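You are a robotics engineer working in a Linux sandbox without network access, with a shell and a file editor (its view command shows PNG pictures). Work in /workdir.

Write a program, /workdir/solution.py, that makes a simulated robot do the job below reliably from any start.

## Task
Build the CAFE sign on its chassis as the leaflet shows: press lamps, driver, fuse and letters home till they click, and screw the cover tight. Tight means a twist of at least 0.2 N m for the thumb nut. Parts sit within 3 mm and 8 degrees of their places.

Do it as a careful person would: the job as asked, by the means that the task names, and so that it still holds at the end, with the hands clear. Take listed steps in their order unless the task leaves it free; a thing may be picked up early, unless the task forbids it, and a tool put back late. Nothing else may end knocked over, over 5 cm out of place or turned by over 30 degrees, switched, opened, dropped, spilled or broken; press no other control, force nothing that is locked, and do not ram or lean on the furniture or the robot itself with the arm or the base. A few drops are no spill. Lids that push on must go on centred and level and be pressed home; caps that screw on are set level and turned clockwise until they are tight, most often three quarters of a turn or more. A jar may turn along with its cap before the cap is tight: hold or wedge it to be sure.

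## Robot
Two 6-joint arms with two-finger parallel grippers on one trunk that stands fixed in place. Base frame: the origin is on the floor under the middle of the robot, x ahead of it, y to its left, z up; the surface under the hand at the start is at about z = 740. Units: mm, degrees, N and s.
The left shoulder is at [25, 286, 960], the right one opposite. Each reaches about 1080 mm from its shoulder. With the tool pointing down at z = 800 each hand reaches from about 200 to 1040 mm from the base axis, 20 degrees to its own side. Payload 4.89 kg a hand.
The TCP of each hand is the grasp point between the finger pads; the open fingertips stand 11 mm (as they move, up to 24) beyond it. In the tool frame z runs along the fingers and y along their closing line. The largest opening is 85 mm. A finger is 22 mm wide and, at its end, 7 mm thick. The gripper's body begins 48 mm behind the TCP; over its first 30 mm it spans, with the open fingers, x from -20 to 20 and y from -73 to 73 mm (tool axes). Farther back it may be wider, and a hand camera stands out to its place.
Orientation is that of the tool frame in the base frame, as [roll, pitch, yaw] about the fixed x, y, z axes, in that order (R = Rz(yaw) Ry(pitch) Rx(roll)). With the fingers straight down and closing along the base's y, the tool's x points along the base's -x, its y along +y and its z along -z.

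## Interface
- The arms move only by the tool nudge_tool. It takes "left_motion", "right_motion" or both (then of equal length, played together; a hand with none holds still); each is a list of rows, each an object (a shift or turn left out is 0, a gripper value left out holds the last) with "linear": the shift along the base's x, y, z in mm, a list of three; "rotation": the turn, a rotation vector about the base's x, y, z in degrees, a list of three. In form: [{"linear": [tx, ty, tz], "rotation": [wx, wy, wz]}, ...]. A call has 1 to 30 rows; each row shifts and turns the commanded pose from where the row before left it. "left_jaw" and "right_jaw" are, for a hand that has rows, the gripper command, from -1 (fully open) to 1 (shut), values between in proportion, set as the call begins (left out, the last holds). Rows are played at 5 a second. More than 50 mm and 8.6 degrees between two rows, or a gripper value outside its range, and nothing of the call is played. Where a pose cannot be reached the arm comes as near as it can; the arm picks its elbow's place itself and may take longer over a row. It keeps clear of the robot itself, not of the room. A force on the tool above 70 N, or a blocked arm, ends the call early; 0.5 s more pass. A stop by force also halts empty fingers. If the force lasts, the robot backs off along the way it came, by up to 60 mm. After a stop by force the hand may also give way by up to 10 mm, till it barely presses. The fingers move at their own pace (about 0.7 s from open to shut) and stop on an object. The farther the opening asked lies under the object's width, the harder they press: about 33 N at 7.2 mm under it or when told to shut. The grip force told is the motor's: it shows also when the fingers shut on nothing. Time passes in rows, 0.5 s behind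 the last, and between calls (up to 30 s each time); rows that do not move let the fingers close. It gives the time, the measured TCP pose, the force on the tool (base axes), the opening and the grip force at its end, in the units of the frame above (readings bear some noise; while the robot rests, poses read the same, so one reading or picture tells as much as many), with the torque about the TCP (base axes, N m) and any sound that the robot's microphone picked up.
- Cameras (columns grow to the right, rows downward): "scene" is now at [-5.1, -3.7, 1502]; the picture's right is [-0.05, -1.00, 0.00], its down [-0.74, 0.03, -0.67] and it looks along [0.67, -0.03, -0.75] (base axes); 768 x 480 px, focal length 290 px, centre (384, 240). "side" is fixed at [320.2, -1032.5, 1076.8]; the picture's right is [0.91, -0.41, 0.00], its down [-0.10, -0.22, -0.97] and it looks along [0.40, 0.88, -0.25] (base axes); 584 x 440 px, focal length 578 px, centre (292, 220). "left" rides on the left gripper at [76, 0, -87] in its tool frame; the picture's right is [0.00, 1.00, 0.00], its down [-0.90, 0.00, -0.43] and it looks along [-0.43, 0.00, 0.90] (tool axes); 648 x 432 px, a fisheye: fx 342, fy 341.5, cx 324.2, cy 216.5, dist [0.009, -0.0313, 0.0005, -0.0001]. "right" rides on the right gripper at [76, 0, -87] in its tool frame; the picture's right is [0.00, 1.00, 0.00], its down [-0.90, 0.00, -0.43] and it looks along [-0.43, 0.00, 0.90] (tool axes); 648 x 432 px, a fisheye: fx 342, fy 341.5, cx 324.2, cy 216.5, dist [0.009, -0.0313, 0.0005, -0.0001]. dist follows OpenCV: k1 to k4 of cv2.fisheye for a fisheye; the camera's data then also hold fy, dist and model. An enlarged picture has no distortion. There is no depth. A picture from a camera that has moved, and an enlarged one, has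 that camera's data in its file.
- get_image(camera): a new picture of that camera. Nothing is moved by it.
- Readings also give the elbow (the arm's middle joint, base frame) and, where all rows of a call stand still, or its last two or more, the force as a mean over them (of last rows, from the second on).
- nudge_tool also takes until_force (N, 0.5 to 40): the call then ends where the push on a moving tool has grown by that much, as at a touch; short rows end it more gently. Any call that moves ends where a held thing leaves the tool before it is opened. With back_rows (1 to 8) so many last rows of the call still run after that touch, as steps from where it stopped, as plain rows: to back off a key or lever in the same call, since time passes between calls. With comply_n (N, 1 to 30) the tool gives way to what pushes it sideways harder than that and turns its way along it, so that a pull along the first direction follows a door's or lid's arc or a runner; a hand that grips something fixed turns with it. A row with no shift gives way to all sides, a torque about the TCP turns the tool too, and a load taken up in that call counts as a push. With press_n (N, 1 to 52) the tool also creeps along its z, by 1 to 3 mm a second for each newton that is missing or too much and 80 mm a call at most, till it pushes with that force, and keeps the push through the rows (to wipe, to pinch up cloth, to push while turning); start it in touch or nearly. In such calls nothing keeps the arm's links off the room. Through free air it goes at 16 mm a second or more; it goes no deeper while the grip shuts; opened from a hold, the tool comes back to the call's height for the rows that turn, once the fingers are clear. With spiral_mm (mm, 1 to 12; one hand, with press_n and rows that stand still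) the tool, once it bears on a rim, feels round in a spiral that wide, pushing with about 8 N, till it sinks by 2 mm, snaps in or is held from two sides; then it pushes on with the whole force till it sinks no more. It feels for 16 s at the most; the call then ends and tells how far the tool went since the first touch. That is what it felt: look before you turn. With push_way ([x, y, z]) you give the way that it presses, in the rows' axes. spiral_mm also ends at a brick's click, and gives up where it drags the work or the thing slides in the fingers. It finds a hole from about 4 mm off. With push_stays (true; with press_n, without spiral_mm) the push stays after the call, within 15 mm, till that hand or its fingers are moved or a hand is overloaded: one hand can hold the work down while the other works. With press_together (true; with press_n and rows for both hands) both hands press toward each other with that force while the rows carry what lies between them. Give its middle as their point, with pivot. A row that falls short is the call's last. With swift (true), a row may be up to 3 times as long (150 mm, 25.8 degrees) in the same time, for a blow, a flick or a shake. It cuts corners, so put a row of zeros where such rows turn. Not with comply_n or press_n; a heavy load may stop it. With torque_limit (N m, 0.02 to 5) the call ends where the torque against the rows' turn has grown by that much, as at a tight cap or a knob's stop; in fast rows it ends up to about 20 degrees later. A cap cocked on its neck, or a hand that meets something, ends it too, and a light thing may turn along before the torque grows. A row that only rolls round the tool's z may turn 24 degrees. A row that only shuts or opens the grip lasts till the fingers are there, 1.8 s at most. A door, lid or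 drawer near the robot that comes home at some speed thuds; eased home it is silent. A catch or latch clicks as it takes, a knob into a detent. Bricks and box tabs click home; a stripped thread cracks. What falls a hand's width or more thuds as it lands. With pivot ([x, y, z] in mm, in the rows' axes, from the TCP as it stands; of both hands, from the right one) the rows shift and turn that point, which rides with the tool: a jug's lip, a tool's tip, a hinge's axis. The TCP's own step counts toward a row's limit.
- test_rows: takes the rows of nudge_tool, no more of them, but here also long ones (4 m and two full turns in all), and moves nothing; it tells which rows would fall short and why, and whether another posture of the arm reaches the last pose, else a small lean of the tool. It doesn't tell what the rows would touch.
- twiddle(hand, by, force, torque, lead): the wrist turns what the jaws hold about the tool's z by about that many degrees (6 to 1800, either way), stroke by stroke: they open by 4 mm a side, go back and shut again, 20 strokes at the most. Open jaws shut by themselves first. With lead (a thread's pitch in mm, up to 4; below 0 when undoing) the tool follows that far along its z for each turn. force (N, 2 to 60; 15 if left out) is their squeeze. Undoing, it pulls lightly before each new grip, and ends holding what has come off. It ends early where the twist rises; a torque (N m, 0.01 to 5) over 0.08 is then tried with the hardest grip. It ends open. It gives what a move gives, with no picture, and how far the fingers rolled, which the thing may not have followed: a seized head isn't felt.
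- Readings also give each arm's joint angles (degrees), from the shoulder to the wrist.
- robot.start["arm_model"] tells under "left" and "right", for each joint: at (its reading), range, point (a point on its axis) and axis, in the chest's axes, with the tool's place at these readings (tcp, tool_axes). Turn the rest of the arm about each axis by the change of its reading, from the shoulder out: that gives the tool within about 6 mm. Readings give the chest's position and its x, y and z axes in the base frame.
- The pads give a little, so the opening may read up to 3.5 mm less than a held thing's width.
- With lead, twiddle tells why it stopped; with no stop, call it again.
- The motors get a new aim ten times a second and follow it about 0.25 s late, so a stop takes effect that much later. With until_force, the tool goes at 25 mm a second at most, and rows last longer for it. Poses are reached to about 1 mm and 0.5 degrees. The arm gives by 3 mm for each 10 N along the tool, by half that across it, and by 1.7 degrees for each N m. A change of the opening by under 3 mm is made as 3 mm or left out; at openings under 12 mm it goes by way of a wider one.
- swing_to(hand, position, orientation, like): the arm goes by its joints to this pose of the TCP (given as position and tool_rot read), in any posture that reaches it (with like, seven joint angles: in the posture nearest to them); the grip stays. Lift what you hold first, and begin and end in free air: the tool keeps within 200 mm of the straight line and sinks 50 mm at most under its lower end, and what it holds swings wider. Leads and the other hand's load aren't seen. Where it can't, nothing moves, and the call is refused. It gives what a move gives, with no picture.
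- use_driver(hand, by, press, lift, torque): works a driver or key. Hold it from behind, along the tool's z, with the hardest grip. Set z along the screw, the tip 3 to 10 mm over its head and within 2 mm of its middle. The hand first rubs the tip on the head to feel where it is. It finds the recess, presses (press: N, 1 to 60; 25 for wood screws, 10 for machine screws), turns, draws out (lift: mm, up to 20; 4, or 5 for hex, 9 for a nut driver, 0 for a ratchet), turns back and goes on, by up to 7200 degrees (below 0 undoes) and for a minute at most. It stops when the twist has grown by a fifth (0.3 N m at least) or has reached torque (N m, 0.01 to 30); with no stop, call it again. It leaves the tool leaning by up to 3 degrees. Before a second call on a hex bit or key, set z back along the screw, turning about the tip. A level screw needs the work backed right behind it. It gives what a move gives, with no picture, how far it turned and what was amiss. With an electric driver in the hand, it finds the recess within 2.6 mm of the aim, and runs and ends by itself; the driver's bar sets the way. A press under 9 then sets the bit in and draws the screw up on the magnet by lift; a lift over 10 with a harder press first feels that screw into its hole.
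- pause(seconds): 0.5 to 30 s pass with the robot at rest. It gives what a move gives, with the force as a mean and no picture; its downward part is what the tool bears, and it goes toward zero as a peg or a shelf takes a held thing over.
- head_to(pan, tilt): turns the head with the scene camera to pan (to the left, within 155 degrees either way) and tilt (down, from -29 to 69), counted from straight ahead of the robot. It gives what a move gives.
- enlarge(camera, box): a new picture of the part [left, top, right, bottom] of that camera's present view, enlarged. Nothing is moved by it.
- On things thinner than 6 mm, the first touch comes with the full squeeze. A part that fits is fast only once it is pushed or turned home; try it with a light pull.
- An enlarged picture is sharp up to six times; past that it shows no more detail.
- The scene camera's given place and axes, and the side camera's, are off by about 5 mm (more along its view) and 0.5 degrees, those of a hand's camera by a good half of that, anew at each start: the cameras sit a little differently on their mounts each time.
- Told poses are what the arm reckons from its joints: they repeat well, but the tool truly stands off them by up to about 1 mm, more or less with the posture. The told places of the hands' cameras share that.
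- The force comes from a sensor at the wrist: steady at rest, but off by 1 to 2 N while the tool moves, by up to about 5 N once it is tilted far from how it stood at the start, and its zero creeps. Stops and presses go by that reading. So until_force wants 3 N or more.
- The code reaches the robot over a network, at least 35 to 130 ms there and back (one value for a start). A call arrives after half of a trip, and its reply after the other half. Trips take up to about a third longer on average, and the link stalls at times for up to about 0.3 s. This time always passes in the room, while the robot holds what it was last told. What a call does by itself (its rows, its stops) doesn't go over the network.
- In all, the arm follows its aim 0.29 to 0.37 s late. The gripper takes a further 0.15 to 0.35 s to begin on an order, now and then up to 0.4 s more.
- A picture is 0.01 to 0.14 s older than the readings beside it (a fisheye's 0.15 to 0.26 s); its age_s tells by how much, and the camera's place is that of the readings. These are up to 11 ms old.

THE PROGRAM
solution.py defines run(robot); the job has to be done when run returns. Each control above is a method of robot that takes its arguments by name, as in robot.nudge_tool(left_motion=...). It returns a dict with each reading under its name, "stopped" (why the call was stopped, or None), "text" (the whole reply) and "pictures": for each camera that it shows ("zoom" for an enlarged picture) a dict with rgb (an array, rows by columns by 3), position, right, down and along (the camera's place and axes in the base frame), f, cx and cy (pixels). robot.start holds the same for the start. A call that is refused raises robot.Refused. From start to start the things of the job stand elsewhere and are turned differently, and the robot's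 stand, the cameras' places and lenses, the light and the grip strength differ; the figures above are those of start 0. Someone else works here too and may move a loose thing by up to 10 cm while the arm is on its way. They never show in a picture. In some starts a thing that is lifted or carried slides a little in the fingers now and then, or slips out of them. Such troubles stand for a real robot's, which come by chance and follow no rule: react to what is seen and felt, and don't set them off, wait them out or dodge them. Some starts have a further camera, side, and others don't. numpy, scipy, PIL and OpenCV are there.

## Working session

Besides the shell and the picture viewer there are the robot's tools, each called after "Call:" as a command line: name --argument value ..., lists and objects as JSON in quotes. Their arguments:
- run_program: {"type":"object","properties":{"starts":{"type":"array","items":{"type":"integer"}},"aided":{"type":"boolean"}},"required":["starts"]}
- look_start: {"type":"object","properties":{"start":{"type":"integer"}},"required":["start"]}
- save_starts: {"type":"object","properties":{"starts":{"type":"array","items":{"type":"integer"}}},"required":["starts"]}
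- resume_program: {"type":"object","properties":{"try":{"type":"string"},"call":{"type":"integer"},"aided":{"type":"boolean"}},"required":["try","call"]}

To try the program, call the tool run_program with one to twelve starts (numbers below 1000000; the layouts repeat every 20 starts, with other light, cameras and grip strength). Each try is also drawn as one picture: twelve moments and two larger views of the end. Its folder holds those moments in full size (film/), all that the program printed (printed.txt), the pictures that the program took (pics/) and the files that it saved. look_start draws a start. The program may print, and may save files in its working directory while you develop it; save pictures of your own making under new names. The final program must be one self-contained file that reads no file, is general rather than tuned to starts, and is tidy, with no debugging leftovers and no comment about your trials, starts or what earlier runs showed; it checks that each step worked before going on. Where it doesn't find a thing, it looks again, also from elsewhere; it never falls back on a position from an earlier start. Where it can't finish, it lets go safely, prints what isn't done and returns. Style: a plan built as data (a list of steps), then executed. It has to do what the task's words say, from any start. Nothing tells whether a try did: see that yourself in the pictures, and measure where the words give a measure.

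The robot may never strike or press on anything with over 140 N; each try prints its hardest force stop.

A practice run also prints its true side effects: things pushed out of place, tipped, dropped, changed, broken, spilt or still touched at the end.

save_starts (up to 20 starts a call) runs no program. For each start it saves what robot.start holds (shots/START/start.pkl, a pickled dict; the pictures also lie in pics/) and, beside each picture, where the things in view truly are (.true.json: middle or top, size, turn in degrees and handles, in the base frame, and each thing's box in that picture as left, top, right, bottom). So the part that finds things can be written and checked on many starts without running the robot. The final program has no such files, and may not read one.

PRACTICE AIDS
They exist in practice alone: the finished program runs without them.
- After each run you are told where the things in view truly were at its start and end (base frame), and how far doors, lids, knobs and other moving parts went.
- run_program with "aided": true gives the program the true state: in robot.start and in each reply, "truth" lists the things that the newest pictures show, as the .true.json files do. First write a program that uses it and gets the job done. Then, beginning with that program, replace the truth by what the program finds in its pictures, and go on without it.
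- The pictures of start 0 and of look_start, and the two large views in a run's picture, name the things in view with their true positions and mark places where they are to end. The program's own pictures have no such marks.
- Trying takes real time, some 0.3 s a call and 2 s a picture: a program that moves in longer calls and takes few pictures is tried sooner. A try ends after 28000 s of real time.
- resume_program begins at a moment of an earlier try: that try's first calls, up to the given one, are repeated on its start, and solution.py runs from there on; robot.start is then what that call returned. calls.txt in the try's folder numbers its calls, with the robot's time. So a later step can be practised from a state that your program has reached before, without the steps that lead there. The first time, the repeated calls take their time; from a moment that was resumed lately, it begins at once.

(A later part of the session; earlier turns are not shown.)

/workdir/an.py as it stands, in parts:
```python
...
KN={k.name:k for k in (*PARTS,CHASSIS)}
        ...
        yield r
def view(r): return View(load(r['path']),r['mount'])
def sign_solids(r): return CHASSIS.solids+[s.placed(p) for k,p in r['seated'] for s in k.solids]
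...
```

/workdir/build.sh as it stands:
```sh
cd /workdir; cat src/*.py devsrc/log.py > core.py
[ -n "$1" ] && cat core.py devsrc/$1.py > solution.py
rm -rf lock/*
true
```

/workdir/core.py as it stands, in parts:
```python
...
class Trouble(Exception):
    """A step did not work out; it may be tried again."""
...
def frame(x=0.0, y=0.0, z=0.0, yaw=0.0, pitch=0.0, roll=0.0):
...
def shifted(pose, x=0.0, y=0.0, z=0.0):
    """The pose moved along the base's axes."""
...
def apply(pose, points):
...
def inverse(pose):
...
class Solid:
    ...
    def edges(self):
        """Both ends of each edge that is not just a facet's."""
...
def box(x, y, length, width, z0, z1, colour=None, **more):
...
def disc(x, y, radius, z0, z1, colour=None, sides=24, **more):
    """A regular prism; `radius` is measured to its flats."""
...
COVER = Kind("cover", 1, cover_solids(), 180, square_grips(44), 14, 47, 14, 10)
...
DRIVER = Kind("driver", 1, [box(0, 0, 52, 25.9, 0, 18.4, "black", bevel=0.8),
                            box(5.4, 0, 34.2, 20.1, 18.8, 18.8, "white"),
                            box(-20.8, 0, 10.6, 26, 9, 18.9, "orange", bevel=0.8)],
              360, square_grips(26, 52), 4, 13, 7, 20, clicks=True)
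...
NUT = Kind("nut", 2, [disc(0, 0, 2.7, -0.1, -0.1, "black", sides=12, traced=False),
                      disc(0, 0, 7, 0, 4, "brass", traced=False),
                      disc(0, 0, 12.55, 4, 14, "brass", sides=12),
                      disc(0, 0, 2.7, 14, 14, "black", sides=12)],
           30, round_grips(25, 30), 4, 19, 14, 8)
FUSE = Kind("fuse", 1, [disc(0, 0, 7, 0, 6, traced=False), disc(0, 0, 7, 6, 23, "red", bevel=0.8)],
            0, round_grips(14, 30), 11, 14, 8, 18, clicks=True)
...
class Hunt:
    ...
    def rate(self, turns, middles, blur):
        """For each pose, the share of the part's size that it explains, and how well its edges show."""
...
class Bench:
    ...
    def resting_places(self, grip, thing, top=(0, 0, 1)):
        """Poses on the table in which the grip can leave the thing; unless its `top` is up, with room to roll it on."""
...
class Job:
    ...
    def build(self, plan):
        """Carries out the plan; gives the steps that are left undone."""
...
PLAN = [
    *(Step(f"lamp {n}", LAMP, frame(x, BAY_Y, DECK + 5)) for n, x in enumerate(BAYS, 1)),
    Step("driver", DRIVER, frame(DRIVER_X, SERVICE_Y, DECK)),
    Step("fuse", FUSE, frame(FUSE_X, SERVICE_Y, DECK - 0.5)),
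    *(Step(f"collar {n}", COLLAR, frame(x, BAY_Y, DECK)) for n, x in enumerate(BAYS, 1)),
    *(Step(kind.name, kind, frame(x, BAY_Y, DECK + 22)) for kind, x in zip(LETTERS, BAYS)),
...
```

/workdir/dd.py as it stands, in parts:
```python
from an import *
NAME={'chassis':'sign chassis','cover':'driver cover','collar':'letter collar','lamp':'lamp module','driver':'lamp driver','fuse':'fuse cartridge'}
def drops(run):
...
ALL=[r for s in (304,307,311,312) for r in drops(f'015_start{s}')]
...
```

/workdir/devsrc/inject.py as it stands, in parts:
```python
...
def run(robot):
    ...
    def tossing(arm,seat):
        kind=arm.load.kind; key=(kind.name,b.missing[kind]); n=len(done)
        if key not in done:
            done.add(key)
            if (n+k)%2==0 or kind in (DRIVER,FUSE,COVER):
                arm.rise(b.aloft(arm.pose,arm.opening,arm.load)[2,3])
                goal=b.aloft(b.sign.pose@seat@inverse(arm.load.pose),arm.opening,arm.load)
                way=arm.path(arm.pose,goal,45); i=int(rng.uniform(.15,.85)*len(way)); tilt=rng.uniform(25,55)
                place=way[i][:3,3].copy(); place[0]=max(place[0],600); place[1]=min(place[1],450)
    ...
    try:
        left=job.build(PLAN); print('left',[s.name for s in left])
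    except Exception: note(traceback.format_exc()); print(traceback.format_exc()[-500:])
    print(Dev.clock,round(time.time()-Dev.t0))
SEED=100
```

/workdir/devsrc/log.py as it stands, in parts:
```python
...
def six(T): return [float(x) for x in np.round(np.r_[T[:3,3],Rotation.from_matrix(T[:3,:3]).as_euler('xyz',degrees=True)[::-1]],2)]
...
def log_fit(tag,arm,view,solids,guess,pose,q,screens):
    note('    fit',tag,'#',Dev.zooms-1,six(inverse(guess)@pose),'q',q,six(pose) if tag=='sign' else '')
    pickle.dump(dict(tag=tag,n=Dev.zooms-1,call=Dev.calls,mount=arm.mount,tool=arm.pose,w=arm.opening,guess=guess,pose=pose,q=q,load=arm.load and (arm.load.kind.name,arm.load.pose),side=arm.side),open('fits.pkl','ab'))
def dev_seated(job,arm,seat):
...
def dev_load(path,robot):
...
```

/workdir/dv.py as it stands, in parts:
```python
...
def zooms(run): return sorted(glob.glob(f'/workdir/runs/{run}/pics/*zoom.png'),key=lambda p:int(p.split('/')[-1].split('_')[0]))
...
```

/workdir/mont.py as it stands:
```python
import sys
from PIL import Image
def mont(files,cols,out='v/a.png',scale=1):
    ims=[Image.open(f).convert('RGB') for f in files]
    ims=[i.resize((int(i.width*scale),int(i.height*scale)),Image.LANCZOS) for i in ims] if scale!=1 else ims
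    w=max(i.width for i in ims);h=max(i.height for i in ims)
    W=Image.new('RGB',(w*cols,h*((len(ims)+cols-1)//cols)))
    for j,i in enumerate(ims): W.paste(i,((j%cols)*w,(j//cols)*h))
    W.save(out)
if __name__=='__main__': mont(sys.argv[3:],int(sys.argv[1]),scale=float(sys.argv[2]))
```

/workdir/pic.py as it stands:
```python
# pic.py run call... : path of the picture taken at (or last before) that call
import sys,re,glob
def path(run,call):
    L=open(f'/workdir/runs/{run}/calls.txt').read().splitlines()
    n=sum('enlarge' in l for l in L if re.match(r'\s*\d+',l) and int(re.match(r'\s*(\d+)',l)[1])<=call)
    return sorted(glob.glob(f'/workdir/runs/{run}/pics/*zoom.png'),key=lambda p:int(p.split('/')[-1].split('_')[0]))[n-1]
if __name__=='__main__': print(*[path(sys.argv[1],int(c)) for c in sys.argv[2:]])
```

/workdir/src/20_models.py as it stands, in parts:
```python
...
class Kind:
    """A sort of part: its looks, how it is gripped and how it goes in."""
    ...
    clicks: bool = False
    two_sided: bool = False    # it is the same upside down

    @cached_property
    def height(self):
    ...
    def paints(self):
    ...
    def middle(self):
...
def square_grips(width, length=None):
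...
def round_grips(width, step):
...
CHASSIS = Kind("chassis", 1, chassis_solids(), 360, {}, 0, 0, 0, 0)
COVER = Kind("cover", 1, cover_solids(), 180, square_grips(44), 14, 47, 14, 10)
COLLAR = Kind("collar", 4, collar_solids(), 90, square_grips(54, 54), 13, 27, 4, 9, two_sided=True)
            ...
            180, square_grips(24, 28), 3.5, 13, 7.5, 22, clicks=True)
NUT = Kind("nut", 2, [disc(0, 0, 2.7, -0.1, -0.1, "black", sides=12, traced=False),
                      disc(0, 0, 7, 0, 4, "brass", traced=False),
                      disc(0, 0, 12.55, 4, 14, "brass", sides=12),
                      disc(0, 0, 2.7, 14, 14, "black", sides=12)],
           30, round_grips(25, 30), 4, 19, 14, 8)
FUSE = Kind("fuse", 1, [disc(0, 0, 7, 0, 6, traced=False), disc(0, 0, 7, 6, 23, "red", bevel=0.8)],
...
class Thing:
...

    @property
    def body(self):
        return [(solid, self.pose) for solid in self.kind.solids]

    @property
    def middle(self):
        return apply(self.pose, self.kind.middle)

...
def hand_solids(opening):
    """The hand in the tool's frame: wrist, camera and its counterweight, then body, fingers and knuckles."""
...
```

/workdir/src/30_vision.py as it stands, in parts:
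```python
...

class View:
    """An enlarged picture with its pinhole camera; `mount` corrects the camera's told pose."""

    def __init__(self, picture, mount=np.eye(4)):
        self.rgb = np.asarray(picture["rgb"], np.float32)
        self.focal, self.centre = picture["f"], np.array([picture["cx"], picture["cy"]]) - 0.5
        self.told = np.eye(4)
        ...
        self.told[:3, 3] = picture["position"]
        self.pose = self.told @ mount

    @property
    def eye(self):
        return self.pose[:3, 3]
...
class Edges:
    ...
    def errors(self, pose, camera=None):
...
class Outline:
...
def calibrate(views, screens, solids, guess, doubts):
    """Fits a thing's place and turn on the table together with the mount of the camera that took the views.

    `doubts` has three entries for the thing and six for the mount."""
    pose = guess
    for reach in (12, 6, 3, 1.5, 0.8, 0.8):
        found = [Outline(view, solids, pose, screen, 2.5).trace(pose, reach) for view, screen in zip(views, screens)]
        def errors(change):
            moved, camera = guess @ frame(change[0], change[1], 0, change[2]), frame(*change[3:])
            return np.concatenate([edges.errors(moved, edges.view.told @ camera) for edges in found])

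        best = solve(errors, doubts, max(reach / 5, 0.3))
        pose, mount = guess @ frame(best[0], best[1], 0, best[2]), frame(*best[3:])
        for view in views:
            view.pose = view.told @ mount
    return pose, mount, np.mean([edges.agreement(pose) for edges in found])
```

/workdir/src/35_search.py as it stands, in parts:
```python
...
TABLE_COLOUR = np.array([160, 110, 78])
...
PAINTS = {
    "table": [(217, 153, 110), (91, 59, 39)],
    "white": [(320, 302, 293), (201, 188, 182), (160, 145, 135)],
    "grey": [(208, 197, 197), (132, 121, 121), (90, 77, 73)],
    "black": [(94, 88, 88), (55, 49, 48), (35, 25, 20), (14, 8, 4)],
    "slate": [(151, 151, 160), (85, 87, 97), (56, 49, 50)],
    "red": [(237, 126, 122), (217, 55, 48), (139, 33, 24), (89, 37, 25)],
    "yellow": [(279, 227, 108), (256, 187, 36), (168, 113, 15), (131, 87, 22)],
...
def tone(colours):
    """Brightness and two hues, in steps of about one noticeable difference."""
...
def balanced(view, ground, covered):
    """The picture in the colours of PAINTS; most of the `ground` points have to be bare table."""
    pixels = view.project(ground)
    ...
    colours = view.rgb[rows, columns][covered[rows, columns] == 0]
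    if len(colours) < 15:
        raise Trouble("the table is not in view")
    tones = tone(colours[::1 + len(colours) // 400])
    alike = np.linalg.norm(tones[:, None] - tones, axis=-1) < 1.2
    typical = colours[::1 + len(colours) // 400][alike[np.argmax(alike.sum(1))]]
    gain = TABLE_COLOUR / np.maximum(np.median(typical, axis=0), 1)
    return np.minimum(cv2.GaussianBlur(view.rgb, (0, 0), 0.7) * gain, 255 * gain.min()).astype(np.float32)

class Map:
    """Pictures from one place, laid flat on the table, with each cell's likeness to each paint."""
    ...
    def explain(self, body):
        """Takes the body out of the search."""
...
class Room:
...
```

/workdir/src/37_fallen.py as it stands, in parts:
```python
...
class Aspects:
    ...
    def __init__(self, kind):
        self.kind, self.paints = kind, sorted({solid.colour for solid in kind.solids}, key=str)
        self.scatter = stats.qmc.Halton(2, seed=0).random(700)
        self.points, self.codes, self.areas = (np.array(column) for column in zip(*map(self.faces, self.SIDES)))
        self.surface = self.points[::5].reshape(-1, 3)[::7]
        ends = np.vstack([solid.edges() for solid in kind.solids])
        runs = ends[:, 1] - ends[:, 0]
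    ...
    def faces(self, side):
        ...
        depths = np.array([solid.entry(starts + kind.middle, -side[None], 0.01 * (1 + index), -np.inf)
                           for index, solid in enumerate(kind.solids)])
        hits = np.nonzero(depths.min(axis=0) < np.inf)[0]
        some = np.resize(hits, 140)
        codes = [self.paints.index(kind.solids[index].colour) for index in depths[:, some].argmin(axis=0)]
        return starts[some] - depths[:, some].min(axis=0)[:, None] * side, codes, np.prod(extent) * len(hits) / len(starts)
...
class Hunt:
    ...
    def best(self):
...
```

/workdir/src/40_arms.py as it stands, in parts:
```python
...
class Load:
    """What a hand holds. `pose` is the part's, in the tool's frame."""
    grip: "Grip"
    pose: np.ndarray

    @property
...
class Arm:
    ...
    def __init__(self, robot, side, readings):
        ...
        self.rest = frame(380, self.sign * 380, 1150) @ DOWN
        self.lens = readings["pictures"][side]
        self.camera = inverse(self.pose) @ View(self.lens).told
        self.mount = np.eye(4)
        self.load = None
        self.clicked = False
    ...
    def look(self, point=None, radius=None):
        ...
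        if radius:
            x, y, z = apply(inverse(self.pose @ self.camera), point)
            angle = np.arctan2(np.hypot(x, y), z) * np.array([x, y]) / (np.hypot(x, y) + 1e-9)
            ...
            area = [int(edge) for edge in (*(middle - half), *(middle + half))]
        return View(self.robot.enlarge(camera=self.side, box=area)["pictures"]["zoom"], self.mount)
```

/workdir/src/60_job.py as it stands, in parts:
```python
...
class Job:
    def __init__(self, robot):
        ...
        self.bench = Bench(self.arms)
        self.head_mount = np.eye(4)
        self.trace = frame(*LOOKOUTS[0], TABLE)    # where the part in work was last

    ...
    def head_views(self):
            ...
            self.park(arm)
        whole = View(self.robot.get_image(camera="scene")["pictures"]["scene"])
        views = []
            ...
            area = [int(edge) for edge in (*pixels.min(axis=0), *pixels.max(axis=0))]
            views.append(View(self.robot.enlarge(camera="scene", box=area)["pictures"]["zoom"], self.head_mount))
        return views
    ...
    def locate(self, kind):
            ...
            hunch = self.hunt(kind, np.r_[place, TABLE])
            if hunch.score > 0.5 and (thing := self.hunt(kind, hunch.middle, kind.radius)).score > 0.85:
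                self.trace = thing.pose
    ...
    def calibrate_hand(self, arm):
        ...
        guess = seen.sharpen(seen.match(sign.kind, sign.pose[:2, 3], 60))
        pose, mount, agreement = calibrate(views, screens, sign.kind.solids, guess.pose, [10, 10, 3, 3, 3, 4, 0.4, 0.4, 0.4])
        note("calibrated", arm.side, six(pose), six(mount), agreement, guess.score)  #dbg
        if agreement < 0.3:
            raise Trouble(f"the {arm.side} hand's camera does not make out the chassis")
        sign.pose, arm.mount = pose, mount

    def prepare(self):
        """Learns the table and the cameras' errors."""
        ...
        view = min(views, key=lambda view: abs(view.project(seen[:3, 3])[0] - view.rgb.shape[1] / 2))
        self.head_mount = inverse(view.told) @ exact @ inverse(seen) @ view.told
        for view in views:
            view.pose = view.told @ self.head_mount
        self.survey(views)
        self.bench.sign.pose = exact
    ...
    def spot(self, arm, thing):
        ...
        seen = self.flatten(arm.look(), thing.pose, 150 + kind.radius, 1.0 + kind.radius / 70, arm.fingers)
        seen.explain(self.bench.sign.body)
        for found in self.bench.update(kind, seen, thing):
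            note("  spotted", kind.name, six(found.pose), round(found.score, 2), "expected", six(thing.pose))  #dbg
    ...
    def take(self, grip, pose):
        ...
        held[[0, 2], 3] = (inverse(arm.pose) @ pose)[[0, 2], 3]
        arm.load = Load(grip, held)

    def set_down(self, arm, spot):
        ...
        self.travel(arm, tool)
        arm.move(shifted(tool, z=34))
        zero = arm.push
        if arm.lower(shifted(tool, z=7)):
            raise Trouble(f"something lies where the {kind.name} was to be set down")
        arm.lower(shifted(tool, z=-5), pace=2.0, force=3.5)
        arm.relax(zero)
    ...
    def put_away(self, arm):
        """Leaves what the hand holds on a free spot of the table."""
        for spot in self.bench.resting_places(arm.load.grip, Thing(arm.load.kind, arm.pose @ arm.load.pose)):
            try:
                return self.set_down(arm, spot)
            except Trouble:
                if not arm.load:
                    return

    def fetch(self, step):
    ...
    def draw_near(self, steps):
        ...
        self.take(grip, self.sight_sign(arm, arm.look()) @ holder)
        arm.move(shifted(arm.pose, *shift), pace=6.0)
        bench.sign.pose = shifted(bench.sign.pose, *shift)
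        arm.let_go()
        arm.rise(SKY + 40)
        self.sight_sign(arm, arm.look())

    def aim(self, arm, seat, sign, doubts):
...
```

```bash
cd /workdir && cp -r src src_bak6 && python3 - <<'E'
def edit(p,*pairs):
    s=open(p).read()
    for a,b in pairs:
        assert s.count(a)==1,(p,a,s.count(a))
        s=s.replace(a,b)
    open(p,'w').write(s)
edit('src/20_models.py',
('''    two_sided: bool = False    # it is the same upside down
''','''    two_sided: bool = False    # it is the same upside down
    underside: tuple = ()      # what shows only when it has fallen over
'''),
('square_grips(44), 14, 47, 14, 10)','square_grips(44), 14, 47, 14, 10,\n             underside=(box(0, 0, 129, 39, -0.1, -0.1, "hollow"),))'),
('''NUT = Kind("nut", 2, [disc(0, 0, 2.7, -0.1, -0.1, "black", sides=12, traced=False),
                      disc(0, 0, 7, 0, 4''','''NUT = Kind("nut", 2, [disc(0, 0, 7, 0, 4'''),
('30, round_grips(25, 30), 4, 19, 14, 8)','30, round_grips(25, 30), 4, 19, 14, 8, underside=(disc(0, 0, 2.7, -0.1, -0.1, "black", sides=12),))'))
edit('src/35_search.py',
('''    "red": [(237''','''    "hollow": [(85, 87, 97), (56, 49, 50), (35, 25, 20), (14, 8, 4)],
    "red": [(237'''),
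('''    """The picture in the colours of PAINTS; most of the `ground` points have to be bare table."""''','''    """The picture in the colours of PAINTS, going by the `ground` points, most of which are bare table."""'''),
('''    if len(colours) < 15:
        raise Trouble("the table is not in view")
    tones = tone(colours[::1 + len(colours) // 400])
    alike = np.linalg.norm(tones[:, None] - tones, axis=-1) < 1.2
    typical = colours[::1 + len(colours) // 400][alike[np.argmax(alike.sum(1))]]
    gain = TABLE_COLOUR / np.maximum(np.median(typical, axis=0), 1)
''','''    if len(colours) > 40:
        colours = colours[::1 + len(colours) // 400]
        alike = np.linalg.norm(tone(colours)[:, None] - tone(colours), axis=-1) < 1.2
        view.camera.gain = TABLE_COLOUR / np.maximum(np.median(colours[alike[np.argmax(alike.sum(1))]], axis=0), 1)
    gain = view.camera.gain
'''))
edit('src/30_vision.py',
('''class View:
    """An enlarged picture with its pinhole camera; `mount` corrects the camera's told pose."""

    def __init__(self, picture, mount=np.eye(4)):
        self.rgb = np.asarray(picture["rgb"], np.float32)
''','''class Camera:
    """What has been learnt about a camera: the correction of its told pose, and the gains that balance its colours."""

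    def __init__(self):
        self.mount, self.gain = np.eye(4), np.ones(3)


class View:
    """An enlarged picture with its pinhole model."""

    def __init__(self, picture, camera):
        self.rgb, self.camera = np.asarray(picture["rgb"], np.float32), camera
'''),
('''        self.pose = self.told @ mount

    @property
    def eye(self):''','''
    @property
    def pose(self):
        return self.told @ self.camera.mount

    @property
    def eye(self):'''),
('''    `doubts` has three entries for the thing and six for the mount."""
    pose = guess
''','''    `doubts` has three entries for the thing and six for the mount."""
    pose, camera = guess, views[0].camera
'''),
('''            moved, camera = guess @ frame(change[0], change[1], 0, change[2]), frame(*change[3:])
            return np.concatenate([edges.errors(moved, edges.view.told @ camera) for edges in found])
''','''            moved, mount = guess @ frame(change[0], change[1], 0, change[2]), frame(*change[3:])
            return np.concatenate([edges.errors(moved, edges.view.told @ mount) for edges in found])
'''),
('''        pose, mount = guess @ frame(best[0], best[1], 0, best[2]), frame(*best[3:])
        for view in views:
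            view.pose = view.told @ mount
    return pose, mount, np.mean(''','''        pose, camera.mount = guess @ frame(best[0], best[1], 0, best[2]), frame(*best[3:])
    return pose, np.mean('''))
edit('src/37_fallen.py',
('''        self.kind, self.paints = kind, sorted({solid.colour for solid in kind.solids}, key=str)
''','''        self.kind, self.solids = kind, [*kind.solids, *kind.underside]
        self.paints = sorted({solid.colour for solid in self.solids}, key=str)
'''),
('ends = np.vstack([solid.edges() for solid in kind.solids])','ends = np.vstack([solid.edges() for solid in self.solids])'),
('for index, solid in enumerate(kind.solids)])','for index, solid in enumerate(self.solids)])'),
('self.paints.index(kind.solids[index].colour)','self.paints.index(self.solids[index].colour)'))
edit('src/40_arms.py',
('''        self.lens = readings["pictures"][side]
        self.camera = inverse(self.pose) @ View(self.lens).told
        self.mount = np.eye(4)
''','''        self.camera, self.lens = Camera(), readings["pictures"][side]
        self.camera_seat = inverse(self.pose) @ View(self.lens, self.camera).told
'''),
('inverse(self.pose @ self.camera)','inverse(self.pose @ self.camera_seat)'),
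('["pictures"]["zoom"], self.mount)','["pictures"]["zoom"], self.camera)'),
('''    """What a hand holds. `pose` is the part's, in the tool's frame."""
    grip: "Grip"
    pose: np.ndarray
''','''    """What a hand holds."""
    grip: "Grip"
    pose: np.ndarray      # in the tool's frame
    origin: np.ndarray    # the pose from which it was taken
'''))
edit('src/60_job.py',
('        self.head_mount = np.eye(4)\n','        self.head = Camera()\n'),
('["pictures"]["scene"])','["pictures"]["scene"], Camera())'),
('["pictures"]["zoom"], self.head_mount))','["pictures"]["zoom"], self.head))'),
('hunch.score > 0.5 and','hunch.score > 0.42 and'),('.score > 0.85:','.score > 0.65:'),
('pose, mount, agreement = calibrate(','pose, agreement = calibrate('),
('six(pose), six(mount), agreement','six(pose), six(arm.camera.mount), agreement'),
('''        if agreement < 0.3:
            raise Trouble(f"the {arm.side} hand's camera does not make out the chassis")
        sign.pose, arm.mount = pose, mount
''','''        if agreement < 0.3:
            arm.camera = Camera()
            raise Trouble(f"the {arm.side} hand's camera does not make out the chassis")
        sign.pose = pose
'''),
('''        self.head_mount = inverse(view.told) @ exact @ inverse(seen) @ view.told
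        for view in views:
            view.pose = view.told @ self.head_mount
''','''        self.head.mount = inverse(view.told) @ exact @ inverse(seen) @ view.pose
'''),
('''        seen.explain(self.bench.sign.body)
        for found in''','''        seen.explain(self.bench.sign.body + [pair for other in self.bench.loose if other.kind is not kind for pair in other.body])
        for found in'''),
('arm.load = Load(grip, held)','arm.load = Load(grip, held, pose)'),
('''        arm.move(shifted(tool, z=34))
        zero = arm.push
        if arm.lower(shifted(tool, z=7)):
            raise Trouble(f"something lies where the {kind.name} was to be set down")
''','''        zero = arm.push
        arm.lower(shifted(tool, z=7))
'''),
('''        """Leaves what the hand holds on a free spot of the table."""
        for spot in self.bench.resting_places(arm.load.grip, Thing(arm.load.kind, arm.pose @ arm.load.pose)):
            try:
                return self.set_down(arm, spot)
            except Trouble:
                if not arm.load:
                    return
''','''        """Leaves what the hand holds on a free spot of the table, or else where it came from."""
        load = arm.load
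        self.set_down(arm, next(self.bench.resting_places(load.grip, Thing(load.kind, arm.pose @ load.pose)), load.origin))
'''),
('''        arm.move(shifted(arm.pose, *shift), pace=6.0)
        bench.sign.pose = shifted(bench.sign.pose, *shift)
        arm.let_go()
''','''        try:
            arm.move(shifted(arm.pose, *shift), pace=6.0)
        finally:
            arm.let_go()
        bench.sign.pose = shifted(bench.sign.pose, *shift)
'''))
s=open('devsrc/log.py').read().replace('mount=arm.mount','mount=arm.camera.mount'); open('devsrc/log.py','w').write(s)
s=open('an.py').read().replace("def view(r): return View(load(r['path']),r['mount'])","def cam(m):\n    c=Camera(); c.mount=m; return c\ndef view(r): return View(load(r['path']),cam(r['mount']))"); open('an.py','w').write(s)
E
sh build.sh
cat > t27.py <<'E'
# replay recorded hunts: t27.py KIND RUN...
from an import *
def hunts(run):
    out=[];f=open(f'runs/{run}/hunts.pkl','rb'); Z=zooms(run); S=sorted((int(p.split('_')[-1][:-3]),p) for p in glob.glob(f'runs/{run}/state_*.gz'))
    while True:
        try: r=pickle.load(f)
        except EOFError: return out
        r['paths']=Z[r['n']:r['n']+3]; r['state']=([p for c,p in S if c<r['call']] or [None])[-1]; r['run']=run; out.append(r)
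def replay(r,C=None):
    b=dev_load(r['state'],None).bench; k=KN[r['kind']]; views=[]; C=C or Camera()
    for p,c in zip(r['paths'],r['cams']):
        v=View(load(p),C); v.told=c; views.append(v)
    reach,step=(r['radius']+70,.5+r['radius']/200) if r['radius'] else (230,1.3)
    maps=[Map([v],r['point'][:2]-reach,r['point'][:2]+reach,step,b.room.ground,[(s,t) for s in hand_solids(85)[3:]]+b.room.leaflet) for v,t in zip(views,r['tools'])]
    for m in maps: m.open&=b.room.inland_at(m.grid)>-10
    b.sign.pose=r['sign']; L=[t for t in b.loose if t.kind is not k]
    H=Hunt(k,maps,b.sign,L); return H,H.best()
if __name__=='__main__':
  for run in sys.argv[2:]:
    for r in hunts(run):
        if r['kind']==sys.argv[1] and r['radius'] and r['state']:
            H,th=replay(r); t=[t for t in r['truth'] if t['name']=='driver cover']
            print(r['call'],round(r['score'],2),r['pose'][:3,2].round(1),'->',round(th.score,2),np.round(H.parts,2),th.pose[:3,2].round(1),th.middle.round())
E
timeout 500 python3 t27.py cover 016_start401 | cut -c1-150
```

```text
1004 1.43 [ 0. -0. -1.] -> 1.41 [0.76 0.38] [ 0.  0. -1.] [942. -15. 754.]
1035 1.12 [-0.7 -0.7 -0. ] -> 1.14 [0.52 0.36] [-0.7 -0.7 -0. ] [688. 191. 807.]
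1064 1.89 [-0.  0. -1.] -> 1.82 [1.09 0.43] [ 0. -0.  1.] [689. 192. 755.]
1137 1.66 [ 0.  0. -1.] -> 1.6 [0.77 0.49] [-0.  0. -1.] [733. 169. 754.]
1166 1.64 [ 0. -0. -1.] -> 1.6 [0.77 0.49] [-0. -0. -1.] [733. 167. 754.]
1196 1.23 [-0.7  0.7  0. ] -> 1.23 [0.5  0.43] [-0.7  0.7 -0. ] [739.  -1. 807.]
1226 1.88 [ 0. -0. -1.] -> 1.78 [1.04 0.43] [-0. -0.  1.] [753.  62. 755.]
1256 1.11 [-0.  1. -0.] -> 1.15 [0.5  0.37] [ 0.  1. -0.] [753.  61. 807.]
1286 1.89 [ 0. -0. -1.] -> 1.79 [1.05 0.44] [-0.  0.  1.] [753.  63. 755.]
1317 1.88 [-0. -0. -1.] -> 1.8 [1.05 0.44] [ 0. -0.  1.] [688.  47. 754.]
1351 1.07 [-0.  1. -0.] -> 1.15 [0.51 0.36] [-0.  1.  0.] [754.  62. 807.]
1382 1.89 [ 0. -0. -1.] -> 1.79 [1.05 0.43] [-0.  0.  1.] [753.  62. 754.]
1414 1.25 [ 0.7 -0.7  0. ] -> 1.27 [0.48 0.47] [ 0.7 -0.7  0. ] [739.   0. 807.]
1444 1.89 [ 0.  0. -1.] -> 1.8 [1.05 0.44] [-0.  0.  1.] [754.  63. 754.]
1475 1.27 [ 0.7 -0.7  0. ] -> 1.27 [0.49 0.46] [ 0.7 -0.7  0. ] [739.  -0. 807.]
1505 1.88 [ 0.  0. -1.] -> 1.78 [1.04 0.43] [ 0. -0.  1.] [754.  63. 754.]
1541 1.21 [ 0.7 -0.7  0. ] -> 1.25 [0.48 0.45] [ 0.7 -0.7 -0. ] [737.  -1. 807.]
1573 1.89 [ 0. -0. -1.] -> 1.8 [1.04 0.44] [-0.  0.  1.] [754.  63. 754.]
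1605 1.28 [ 0.7 -0.7  0. ] -> 1.29 [0.48 0.47] [ 0.7 -0.7  0. ] [739.   0. 807.]
1635 1.88 [ 0. -0. -1.] -> 1.8 [1.05 0.44] [-0.  0.  1.] [754.  63. 755.]
1665 1.25 [ 0.7 -0.7 -0. ] -> 1.29 [0.5  0.46] [ 0.7 -0.7  0. ] [739.  -0. 807.]
1696 1.88 [-0. -0. -1.] -> 1.81 [1.05 0.44] [-0.  0.  1.] [754.  64. 755.]
```

```bash
cd /workdir && python3 mont.py 3 0.6 $(python3 pic.py 016_start401 1058 1061 1064 1131 1134 1137)
```

```text
(no output)
```

View /workdir/v/a.png

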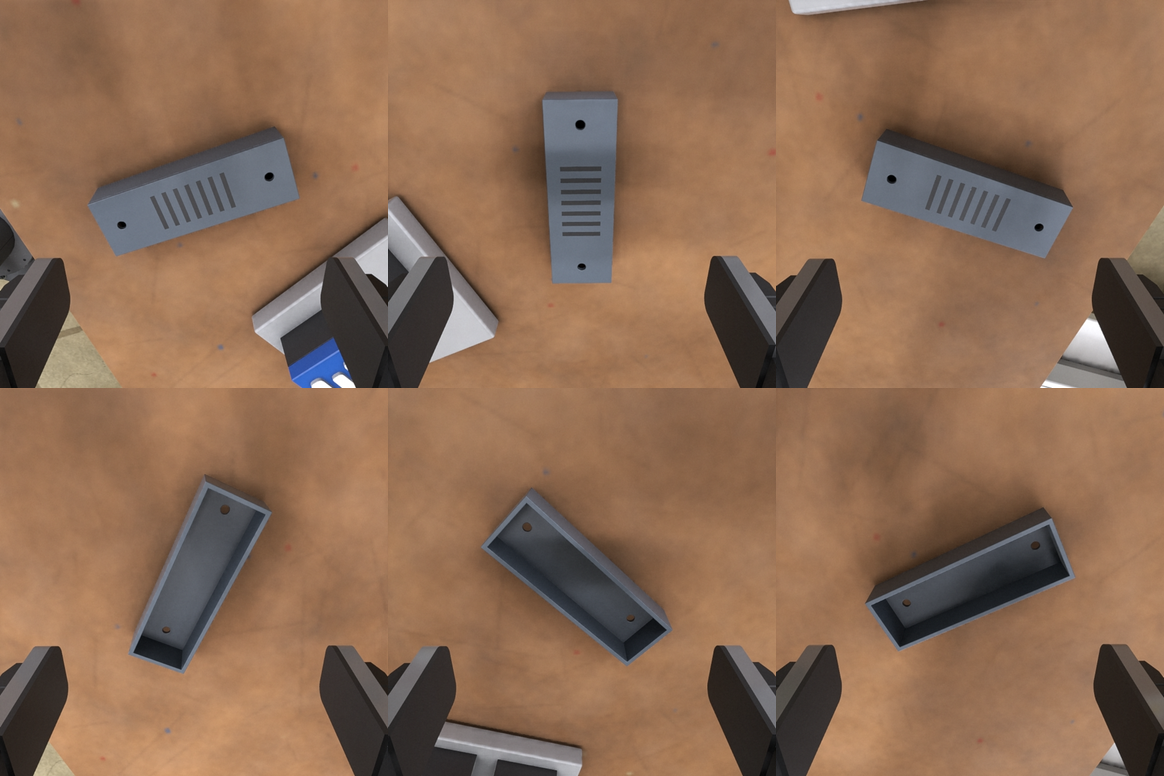

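```bash
cd /workdir && cat > t28.py <<'E'
from t27 import *
def sc(H,pose):
    m=apply(pose,H.kind.middle); p,e=H.rate(pose[None,:3,:3],m[None],.5+.03*H.kind.radius/4); return p[0]+1.5*e[0]
for run in sys.argv[1:]:
    for r in [r for r in hunts(run) if r['kind']=='cover' and r['radius']][:7]:
        H,th=replay(r); f=th.pose@frame(0,0,28,0,0,180)
        print(r['call'],th.pose[:3,2].round(1),round(sc(H,th.pose),2),'flipped',round(sc(H,f),2))
E
(python3 t28.py 016_start401 > /tmp/a.txt & python3 t28.py 016_start402 > /tmp/b.txt; wait); paste /tmp/a.txt /tmp/b.txt; python3 t24.py $(python3 -c "
from dd import *
print(*[i for i,r in enumerate(ALL) if r['kind'] in('cover','nut')])")
```

```text
1004 [ 0.  0. -1.] 1.32 flipped 1.02	1215 [-0.  0.  1.] 1.68 flipped 1.4
1035 [-0.7 -0.7 -0. ] 1.05 flipped 0.88	1246 [ 0.  1. -0.] 1.11 flipped 0.82
1064 [ 0. -0.  1.] 1.73 flipped 1.39	1275 [-0.  0.  1.] 1.74 flipped 1.27
1137 [-0.  0. -1.] 1.5 flipped 1.11	1305 [-0.  1.  0.] 1.08 flipped 0.82
1166 [-0. -0. -1.] 1.5 flipped 1.12	1334 [ 0. -0.  1.] 1.73 flipped 1.26
1196 [-0.7  0.7 -0. ] 1.14 flipped 0.85	1363 [-0.  0.  1.] 1.65 flipped 1.22
1226 [-0. -0.  1.] 1.69 flipped 1.44	1393 [ 0.  1. -0.] 1.09 flipped 0.83
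3 nut 5.5 score [-0.01  0.02] tilt 90 None [517. 113. 791.]
8 nut 4.6 score [0.16 0.38] tilt 90 None [741. -35. 775.]
11 cover 6.1 score [0.56 0.33] tilt 90 90 [0.9 1.1 0.2]
13 nut 4.0 score [0.57 0.61] tilt 0 None [758. -71. 747.]
19 nut 4.1 score [0.7  0.54] tilt 0 None [758. -71. 747.]
21 nut 4.4 score [0.28 0.48] tilt 90 None [ 532. -314.  753.]
27 nut 4.3 score [0.24 0.48] tilt 91 None [763.  60. 779.]
31 nut 4.6 score [0.55 0.53] tilt 0 None [ 705. -145.  769.]
36 nut 4.4 score [0.61 0.61] tilt 22 None [740. -68. 771.]
```

```bash
cd /workdir && python3 - <<'E'
s=open('devsrc/inject.py').read()
s=s.replace("kind=arm.load.kind; key=(kind.name,b.missing[kind]); n=len(done)\n        if key not in done:\n            done.add(key)\n            if (n+k)%2==0 or kind in (DRIVER,FUSE,COVER):","kind=arm.load.kind; key=(kind.name,b.missing[kind]); n=len(done)\n        if key not in done:\n            done.add(key)\n            if True:")
s=s.replace("i=int(rng.uniform(.15,.85)*len(way))","i=int(rng.uniform(*((.15,.85) if kind in (NUT,COVER) else (.7,.99)))*len(way))")
s=s.replace("job.build(PLAN)","job.build([PLAN[i] for i in ([0,14,15,16],[4,14,15,16],[1,7,14,15,16],[5,14,15,16])[k%4]])")
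s=s.replace("SEED=100","SEED=200")
open('devsrc/inject.py','w').write(s)
E
sh build.sh inject
```

```text
(no output)
```

Call:
run_program --starts '[407,408,410,411]' --aided true

```text
start 407: the program ran to its end; ended at 1335 s after 471 calls; force stops 0; side effects: none; picture: runs/017_start407/film.png
truly, at the start (base frame, mm): sign chassis middle [782.0, 71.0, 772.0], turned -52.0 degrees; driver cover middle [583.0, 296.0, 754.0], turned -81.0 degrees; letter collar middle [669.0, 407.0, 754.0], turned 8.0 degrees; letter collar middle [731.0, 321.0, 754.0], turned -87.0 degrees; letter collar middle [792.0, 414.0, 754.0], turned -95.0 degrees; letter collar middle [909.0, 340.0, 754.0], turned -95.0 degrees; lamp module middle [598.0, 156.0, 748.0], turned -138.0 degrees; letter face middle [638.0, -172.0, 750.0], turned -173.0 degrees; lamp module middle [560.0, -222.0, 748.0], turned -26.0 degrees; letter face middle [784.0, -243.0, 750.0], turned 141.0 degrees; lamp module middle [569.0, 60.0, 748.0], turned -15.0 degrees; letter face middle [556.0, -30.0, 750.0], turned 56.0 degrees; lamp module middle [702.0, -253.0, 748.0], turned -47.0 degrees; letter face middle [758.0, -400.0, 750.0], turned -8.0 degrees; lamp driver middle [741.0, -155.0, 749.0], turned 86.0 degrees; fuse cartridge middle [849.0, -324.0, 751.0], turned 179.0 degrees
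truly, at the end (base frame, mm): sign chassis middle [781.0, 71.0, 772.0], turned -52.0 degrees; driver cover middle [748.0, 46.0, 776.0], turned 128.0 degrees; letter collar middle [669.0, 407.0, 754.0], turned 8.0 degrees; letter collar middle [731.0, 321.0, 754.0], turned -87.0 degrees; letter collar middle [792.0, 414.0, 754.0], turned -95.0 degrees; letter collar middle [909.0, 340.0, 754.0], turned -95.0 degrees; lamp module middle [598.0, 156.0, 748.0], turned -138.0 degrees; letter face middle [638.0, -172.0, 750.0], turned -173.0 degrees; lamp module middle [560.0, -222.0, 748.0], turned -26.0 degrees; letter face middle [784.0, -243.0, 750.0], turned 141.0 degrees; lamp module middle [569.0, 60.0, 748.0], turned -15.0 degrees; letter face middle [556.0, -30.0, 750.0], turned 56.0 degrees; lamp module middle [702.0, -253.0, 748.0], turned -47.0 degrees; letter face middle [758.0, -400.0, 750.0], turned -8.0 degrees; lamp driver middle [738.0, 59.0, 772.0], turned -52.0 degrees; fuse cartridge middle [849.0, -324.0, 751.0], turned 179.0 degrees
trouble: the part slipped out of the fingers
trouble: the part slipped out of the fingers
trouble: the part slipped out of the fingers
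trouble: the part slipped out of the fingers
left []
1334.9 1938

start 408: the program ran to its end; ended at 1118 s after 377 calls; force stops 0; side effects: none; picture: runs/017_start408/film.png
truly, at the start (base frame, mm): sign chassis middle [748.0, -66.0, 772.0], turned -91.0 degrees; driver cover middle [593.0, 225.0, 754.0], turned -128.0 degrees; letter collar middle [856.0, 211.0, 754.0], turned 46.0 degrees; letter collar middle [862.0, 11.0, 754.0], turned -89.0 degrees; letter collar middle [751.0, 256.0, 754.0], turned 49.0 degrees; letter collar middle [746.0, 171.0, 754.0], turned -2.0 degrees; lamp module middle [883.0, -140.0, 748.0], turned 27.0 degrees; letter face middle [592.0, -437.0, 750.0], turned 81.0 degrees; lamp module middle [663.0, -304.0, 748.0], turned 127.0 degrees; letter face middle [610.0, -187.0, 750.0], turned 40.0 degrees; lamp module middle [583.0, 4.0, 748.0], turned -3.0 degrees; letter face middle [813.0, -538.0, 750.0], turned 40.0 degrees; lamp module middle [566.0, -71.0, 748.0], turned -96.0 degrees; letter face middle [679.0, -426.0, 750.0], turned -97.0 degrees; lamp driver middle [785.0, -314.0, 749.0], turned -169.0 degrees; fuse cartridge middle [540.0, -534.0, 751.0], turned 109.0 degrees
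truly, at the end (base frame, mm): sign chassis middle [747.0, -65.0, 772.0], turned -91.0 degrees; driver cover middle [706.0, -64.0, 776.0], turned 89.0 degrees; letter collar middle [856.0, 211.0, 754.0], turned 46.0 degrees; letter collar middle [862.0, 11.0, 754.0], turned -89.0 degrees; letter collar middle [751.0, 256.0, 754.0], turned 49.0 degrees; letter collar middle [746.0, 171.0, 754.0], turned -2.0 degrees; lamp module middle [883.0, -140.0, 748.0], turned 27.0 degrees; letter face middle [592.0, -437.0, 750.0], turned 81.0 degrees; lamp module middle [663.0, -304.0, 748.0], turned 127.0 degrees; letter face middle [609.0, -189.0, 750.0], turned 39.0 degrees; lamp module middle [583.0, 4.0, 748.0], turned -3.0 degrees; letter face middle [813.0, -538.0, 750.0], turned 40.0 degrees; lamp module middle [566.0, -71.0, 748.0], turned -96.0 degrees; letter face middle [679.0, -426.0, 750.0], turned -97.0 degrees; lamp driver middle [785.0, -314.0, 749.0], turned -169.0 degrees; fuse cartridge middle [705.0, -93.0, 773.0], turned 22.0 degrees
trouble: the part slipped out of the fingers
trouble: the part slipped out of the fingers
trouble: the part slipped out of the fingers
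trouble: the part slipped out of the fingers
left []
1117.8 1686

start 410: the program ran to its end; ended at 1173 s after 406 calls; force stops 0; side effects: none; picture: runs/017_start410/film.png
truly, at the start (base frame, mm): sign chassis middle [745.0, 100.0, 772.0], turned -90.0 degrees; driver cover middle [699.0, 565.0, 754.0], turned 154.0 degrees; letter collar middle [871.0, 412.0, 754.0], turned -74.0 degrees; letter collar middle [767.0, 354.0, 754.0], turned -16.0 degrees; letter collar middle [593.0, 357.0, 754.0], turned -34.0 degrees; letter collar middle [891.0, 262.0, 754.0], turned -53.0 degrees; lamp module middle [819.0, 531.0, 748.0], turned -60.0 degrees; letter face middle [588.0, 27.0, 750.0], turned 81.0 degrees; lamp module middle [693.0, 299.0, 748.0], turned -85.0 degrees; letter face middle [935.0, -207.0, 750.0], turned 4.0 degrees; lamp module middle [795.0, 464.0, 748.0], turned -75.0 degrees; letter face middle [743.0, -244.0, 750.0], turned -165.0 degrees; lamp module middle [591.0, -76.0, 748.0], turned -82.0 degrees; letter face middle [919.0, 83.0, 750.0], turned 80.0 degrees; lamp driver middle [602.0, -263.0, 749.0], turned -14.0 degrees; fuse cartridge middle [620.0, -38.0, 751.0], turned -179.0 degrees
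truly, at the end (base frame, mm): sign chassis middle [742.0, 100.0, 772.0], turned -91.0 degrees; driver cover middle [701.0, 101.0, 776.0], turned -91.0 degrees; letter collar middle [871.0, 412.0, 754.0], turned -74.0 degrees; letter collar middle [767.0, 354.0, 754.0], turned -16.0 degrees; letter collar middle [593.0, 357.0, 754.0], turned -34.0 degrees; letter collar middle [891.0, 262.0, 754.0], turned -53.0 degrees; lamp module middle [819.0, 531.0, 748.0], turned -60.0 degrees; letter face middle [587.0, 27.0, 750.0], turned 82.0 degrees; lamp module middle [693.0, 299.0, 748.0], turned -85.0 degrees; letter face middle [935.0, -207.0, 750.0], turned 4.0 degrees; lamp module middle [804.0, 464.0, 748.0], turned -78.0 degrees; letter face middle [743.0, -244.0, 750.0], turned -165.0 degrees; lamp module middle [776.0, 207.0, 775.0], turned 89.0 degrees; letter face middle [919.0, 83.0, 750.0], turned 80.0 degrees; lamp driver middle [602.0, -263.0, 749.0], turned -14.0 degrees; fuse cartridge middle [620.0, -38.0, 751.0], turned -179.0 degrees
trouble: the part slipped out of the fingers
trouble: the part slipped out of the fingers
trouble: the part slipped out of the fingers
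trouble: the part slipped out of the fingers
trouble: the part slipped out of the fingers
left []
1172.5 1714

start 411: the program ran to its end; ended at 1019 s after 469 calls; force stops 0; side effects: none; picture: runs/017_start411/film.png
truly, at the start (base frame, mm): sign chassis middle [747.0, 23.0, 772.0], turned -91.0 degrees; driver cover middle [564.0, 104.0, 754.0], turned -123.0 degrees; letter collar middle [652.0, 444.0, 754.0], turned 123.0 degrees; letter collar middle [871.0, 216.0, 754.0], turned 103.0 degrees; letter collar middle [750.0, 263.0, 754.0], turned 39.0 degrees; letter collar middle [855.0, 312.0, 754.0], turned 151.0 degrees; lamp module middle [551.0, -129.0, 748.0], turned 118.0 degrees; letter face middle [842.0, -318.0, 750.0], turned 113.0 degrees; lamp module middle [670.0, 232.0, 748.0], turned -19.0 degrees; letter face middle [645.0, -190.0, 750.0], turned -69.0 degrees; lamp module middle [743.0, -219.0, 748.0], turned -134.0 degrees; letter face middle [689.0, -341.0, 750.0], turned 98.0 degrees; lamp module middle [524.0, -13.0, 748.0], turned -162.0 degrees; letter face middle [875.0, -71.0, 750.0], turned -85.0 degrees; lamp driver middle [615.0, -88.0, 749.0], turned 94.0 degrees; fuse cartridge middle [620.0, -303.0, 751.0], turned -45.0 degrees
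truly, at the end (base frame, mm): sign chassis middle [750.0, 23.0, 772.0], turned -90.0 degrees; driver cover middle [709.0, 24.0, 776.0], turned 90.0 degrees; letter collar middle [781.0, 59.0, 776.0], turned -180.0 degrees; letter collar middle [871.0, 216.0, 754.0], turned 103.0 degrees; letter collar middle [750.0, 263.0, 754.0], turned 39.0 degrees; letter collar middle [855.0, 312.0, 754.0], turned 151.0 degrees; lamp module middle [551.0, -129.0, 748.0], turned 118.0 degrees; letter face middle [842.0, -318.0, 750.0], turned 113.0 degrees; lamp module middle [670.0, 232.0, 748.0], turned -19.0 degrees; letter face middle [645.0, -190.0, 750.0], turned -69.0 degrees; lamp module middle [743.0, -219.0, 748.0], turned -134.0 degrees; letter face middle [689.0, -341.0, 750.0], turned 98.0 degrees; lamp module middle [781.0, 59.0, 775.0], turned -89.0 degrees; letter face middle [875.0, -71.0, 750.0], turned -85.0 degrees; lamp driver middle [614.0, -89.0, 749.0], turned 95.0 degrees; fuse cartridge middle [620.0, -303.0, 751.0], turned -45.0 degrees
trouble: the part slipped out of the fingers
trouble: the fingers missed the lamp
trouble: the part slipped out of the fingers
trouble: the part slipped out of the fingers
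trouble: the part slipped out of the fingers
trouble: the fingers missed the nut
trouble: no hand can take the nut where it lies
trouble: the fingers missed the nut
trouble: no hand can take the nut where it lies
trouble: the fingers missed the nut
left ['nut 1', 'nut 2']
1019.2 1531
```

```bash
cd /workdir && cat > rl.sh <<'E'
# rl.sh run : short recovery log
grep -h "DROP\|TROUBLE\|hunt\|righting\|DONE\|pull\|not where\|tight" runs/$1/log.txt | grep -v "None ->.*score [1]\.\|slipped out" | sed 's/ [0-9]*s [0-9]*r\]/]/; s/hunt [a-zA-Z ]*\[[^]]*\]/h/; s/\(DROP [a-zA-Z ]*\).*/\1/; s/\(righting [a-z]* [-0-9]* [0-9]*\) .* \([0-9.]*\)$/\1 \2/; s/  */ /g; s/\.[0-9]* \([-0-9]*\)\.[0-9]* \([0-9]*\)\.[0-9]* *\] up/ \1 \2] up/' | cut -c1-110 | head -${2:-135} | paste -sd'|' | sed 's/|\(\[[0-9]*\] DROP\)/\n\1/g'
E
for r in 407 408 410 411; do echo == $r; sh rl.sh 017_start$r; done
```

```text
== 407
[34] DROP driver |[58] h 29.16 -> [725 113 771] up [-0. 0.01 1. ] score 1.19|[58] righting right 0 14 4.41|[87] h 29.16 -> [689 -48 750] up [ 0.02 -0.02 1. ] score 1.74|[107] DONE driver
[114] DROP cover |[138] h 70.52 -> [665 220 767] up [-0.16 0.13 -0.98] score 1.42|[138] righting right 56 14 35.36|[168] h 70.52 -> [ 928 -416 807] up [ 1. -0. 0.02] score 1.2|[168] righting right -34 14 16.47|[197] h 70.52 -> [ 930 -415 754] up [-0. -0. 1.] score 1.85|[214] DONE cover
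[221] DROP nut |[246] h 12.99 -> [731 -4 747] up [ 0.01 0. -1. ] score 1.41|[246] righting left -34 14 42.47|[276] h 12.99 -> [676 -0 752] up [-1. 0.01 0.01] score 1.39|[276] righting right 0 14 22.84|[306] h 12.99 -> [672 1 752] up [-1. -0. 0.] score 1.34|[306] righting left 56 14 15.09|[337] h 12.99 -> [674 -0 747] up [-0. 0.01 1. ] score 1.91|[355] tight after 2185.0|[357] DONE nut 1
[365] DROP nut |[389] h 12.99 -> [913 -94 747] up [-0. 0. -1.] score 1.8|[389] righting right 56 14 38.41|[419] h 12.99 -> [675 2 752] up [ 0. -1. 0.] score 1.39|[419] righting right 56 14 18.89|[449] h 12.99 -> [674 -1 747] up [-0.01 -0.01 1. ] score 1.89|[468] tight after 2208.0|[470] DONE nut 2
== 408
[33] DROP fuse |[57] h 7.06 -> [724 -84 769] up [ 0.01 1. -0.02] score 1.1|[57] righting right 56 14 23.08|[87] h 7.06 -> [626 82 751] up [0. 0. 1.] score 1.55|[107] DONE fuse|[138] h 70.52 -> [638 201 754] up [-0. 0.02 -1. ] score 1.61|[138] righting right 56 14 35.02|[167] h 70.52 -> [ 642 -593 807] up [1. 0. 0.] score 1.27|[167] righting right 56 14 17.06|[195] h 70.52 -> [ 929 -448 754] up [0. 0.02 1. ] score 1.81|[214] DONE cover
[222] DROP nut |[246] h 12.99 -> [ 663 -192 747] up [0.03 0.03 1. ] score 1.59|[246] righting right 15 14 13.15|[275] h 12.99 -> [610 82 747] up [-0. -0.01 1. ] score 2.04|[294] tight after 2201.0|[296] DONE nut 1
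[303] DROP nut |[327] h 12.99 -> [ 766 -180 775] up [-0.16 0.15 0.98] score 1.31|[327] righting left 0 14 7.03|[356] h 12.99 -> [609 80 747] up [0.01 0. 1. ] score 2.06|[374] tight after 2192.0|[376] DONE nut 2
== 410
[33] DROP lamp |[48] h None -> [769 212 782] up [-0.65 -0.08 0.76] score 0.65|[57] h 18.44 -> [769 212 782] up [-0.69 -0.04 0.72] score 0.85|[57] righting right 15 14 9.42|[87] h 18.44 -> [609 128 748] up [-0. 0. 1.] score 1.8|[104] DONE lamp 1
[111] DROP cover |[135] h 70.52 -> [747 484 754] up [ 0. -0. -1.] score 1.63|[135] righting left 56 14 35.49|[163] h 70.52 -> [657 495 807] up [ 1. -0. 0.] score 1.35|[163] righting left 56 14 17.07|[191] h 70.52 -> [657 496 754] up [-0.01 0. 1. ] score 1.85|[211] DONE cover
[219] DROP nut |[243] h 12.99 -> [613 64 747] up [-0. 0.01 1. ] score 1.88|[243] righting right 0 14 4.93|[273] h 12.99 -> [609 111 747] up [-0. 0.01 1. ] score 1.87|[291] tight after 2161.0|[293] DONE nut 1
[301] DROP nut |[326] h 12.99 -> [761 -0 774] up [ 0.01 -0. 1. ] score 1.49|[326] righting right 0 14 5.2|[354] h 12.99 -> [768 -8 776] up [0.05 0.5 0.86] score 1.68|[354] righting right 0 14 10.99|[383] h 12.99 -> [609 112 747] up [-0. -0. 1.] score 1.78|[403] tight after 2151.0|[405] DONE nut 2
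== 411
[34] DROP lamp |[58] h 18.44 -> [891 67 752] up [-0.01 1. -0. ] score 1.52|[58] righting right 56 14 18.17|[64] TROUBLE the fingers missed the lamp|[88] h 18.44 -> [897 120 752] up [ 0.01 -1. -0. ] score 1.48|[88] righting right 56 14 16.74|[118] h 18.44 -> [611 16 748] up [-0.01 -0.01 1. ] score 1.92|[137] DONE lamp 2|[168] h 38.18 -> [662 405 767] up [ 0. -1. 0.] score 1.58|[168] righting left -34 14 14.61|[187] h None -> [648 335 770] up [ 0.95 -0. -0.32] score 0.61|[196] h 38.18 -> [657 335 754] up [-0.01 -0. 1. ] score 1.38|[217] DONE collar 2
[225] DROP cover |[249] h 70.52 -> [597 14 754] up [ 0. -0. -1.] score 1.66|[249] righting left 56 14 35.41|[277] h 70.52 -> [658 383 807] up [-1. 0. -0.] score 1.34|[277] righting left 56 14 16.9|[305] h 70.52 -> [659 383 754] up [ 0. -0.02 1. ] score 1.84|[325] DONE cover
[332] DROP nut |[356] h 12.99 -> [661 -80 747] up [ 0.01 0.02 -1. ] score 1.61|[356] righting right 56 14 42.13|[361] TROUBLE the fingers missed the nut|[386] h 12.99 -> [664 -80 747] up [-0.01 0.01 -1. ] score 1.49|[386] TROUBLE no hand can take the nut where it lies|[409] h 12.99 -> [664 -80 747] up [ 0. 0. -1.] score 1.5|[409] righting right 15 14 56.48|[414] TROUBLE the fingers missed the nut|[438] h 12.99 -> [664 -78 747] up [ 0.01 0. -1. ] score 1.5|[438] TROUBLE no hand can take the nut where it lies|[461] h 12.99 -> [664 -78 747] up [-0.02 -0.04 -1. ] score 1.46|[461] righting right 56 14 44.13|[466] TROUBLE the fingers missed the nut
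```

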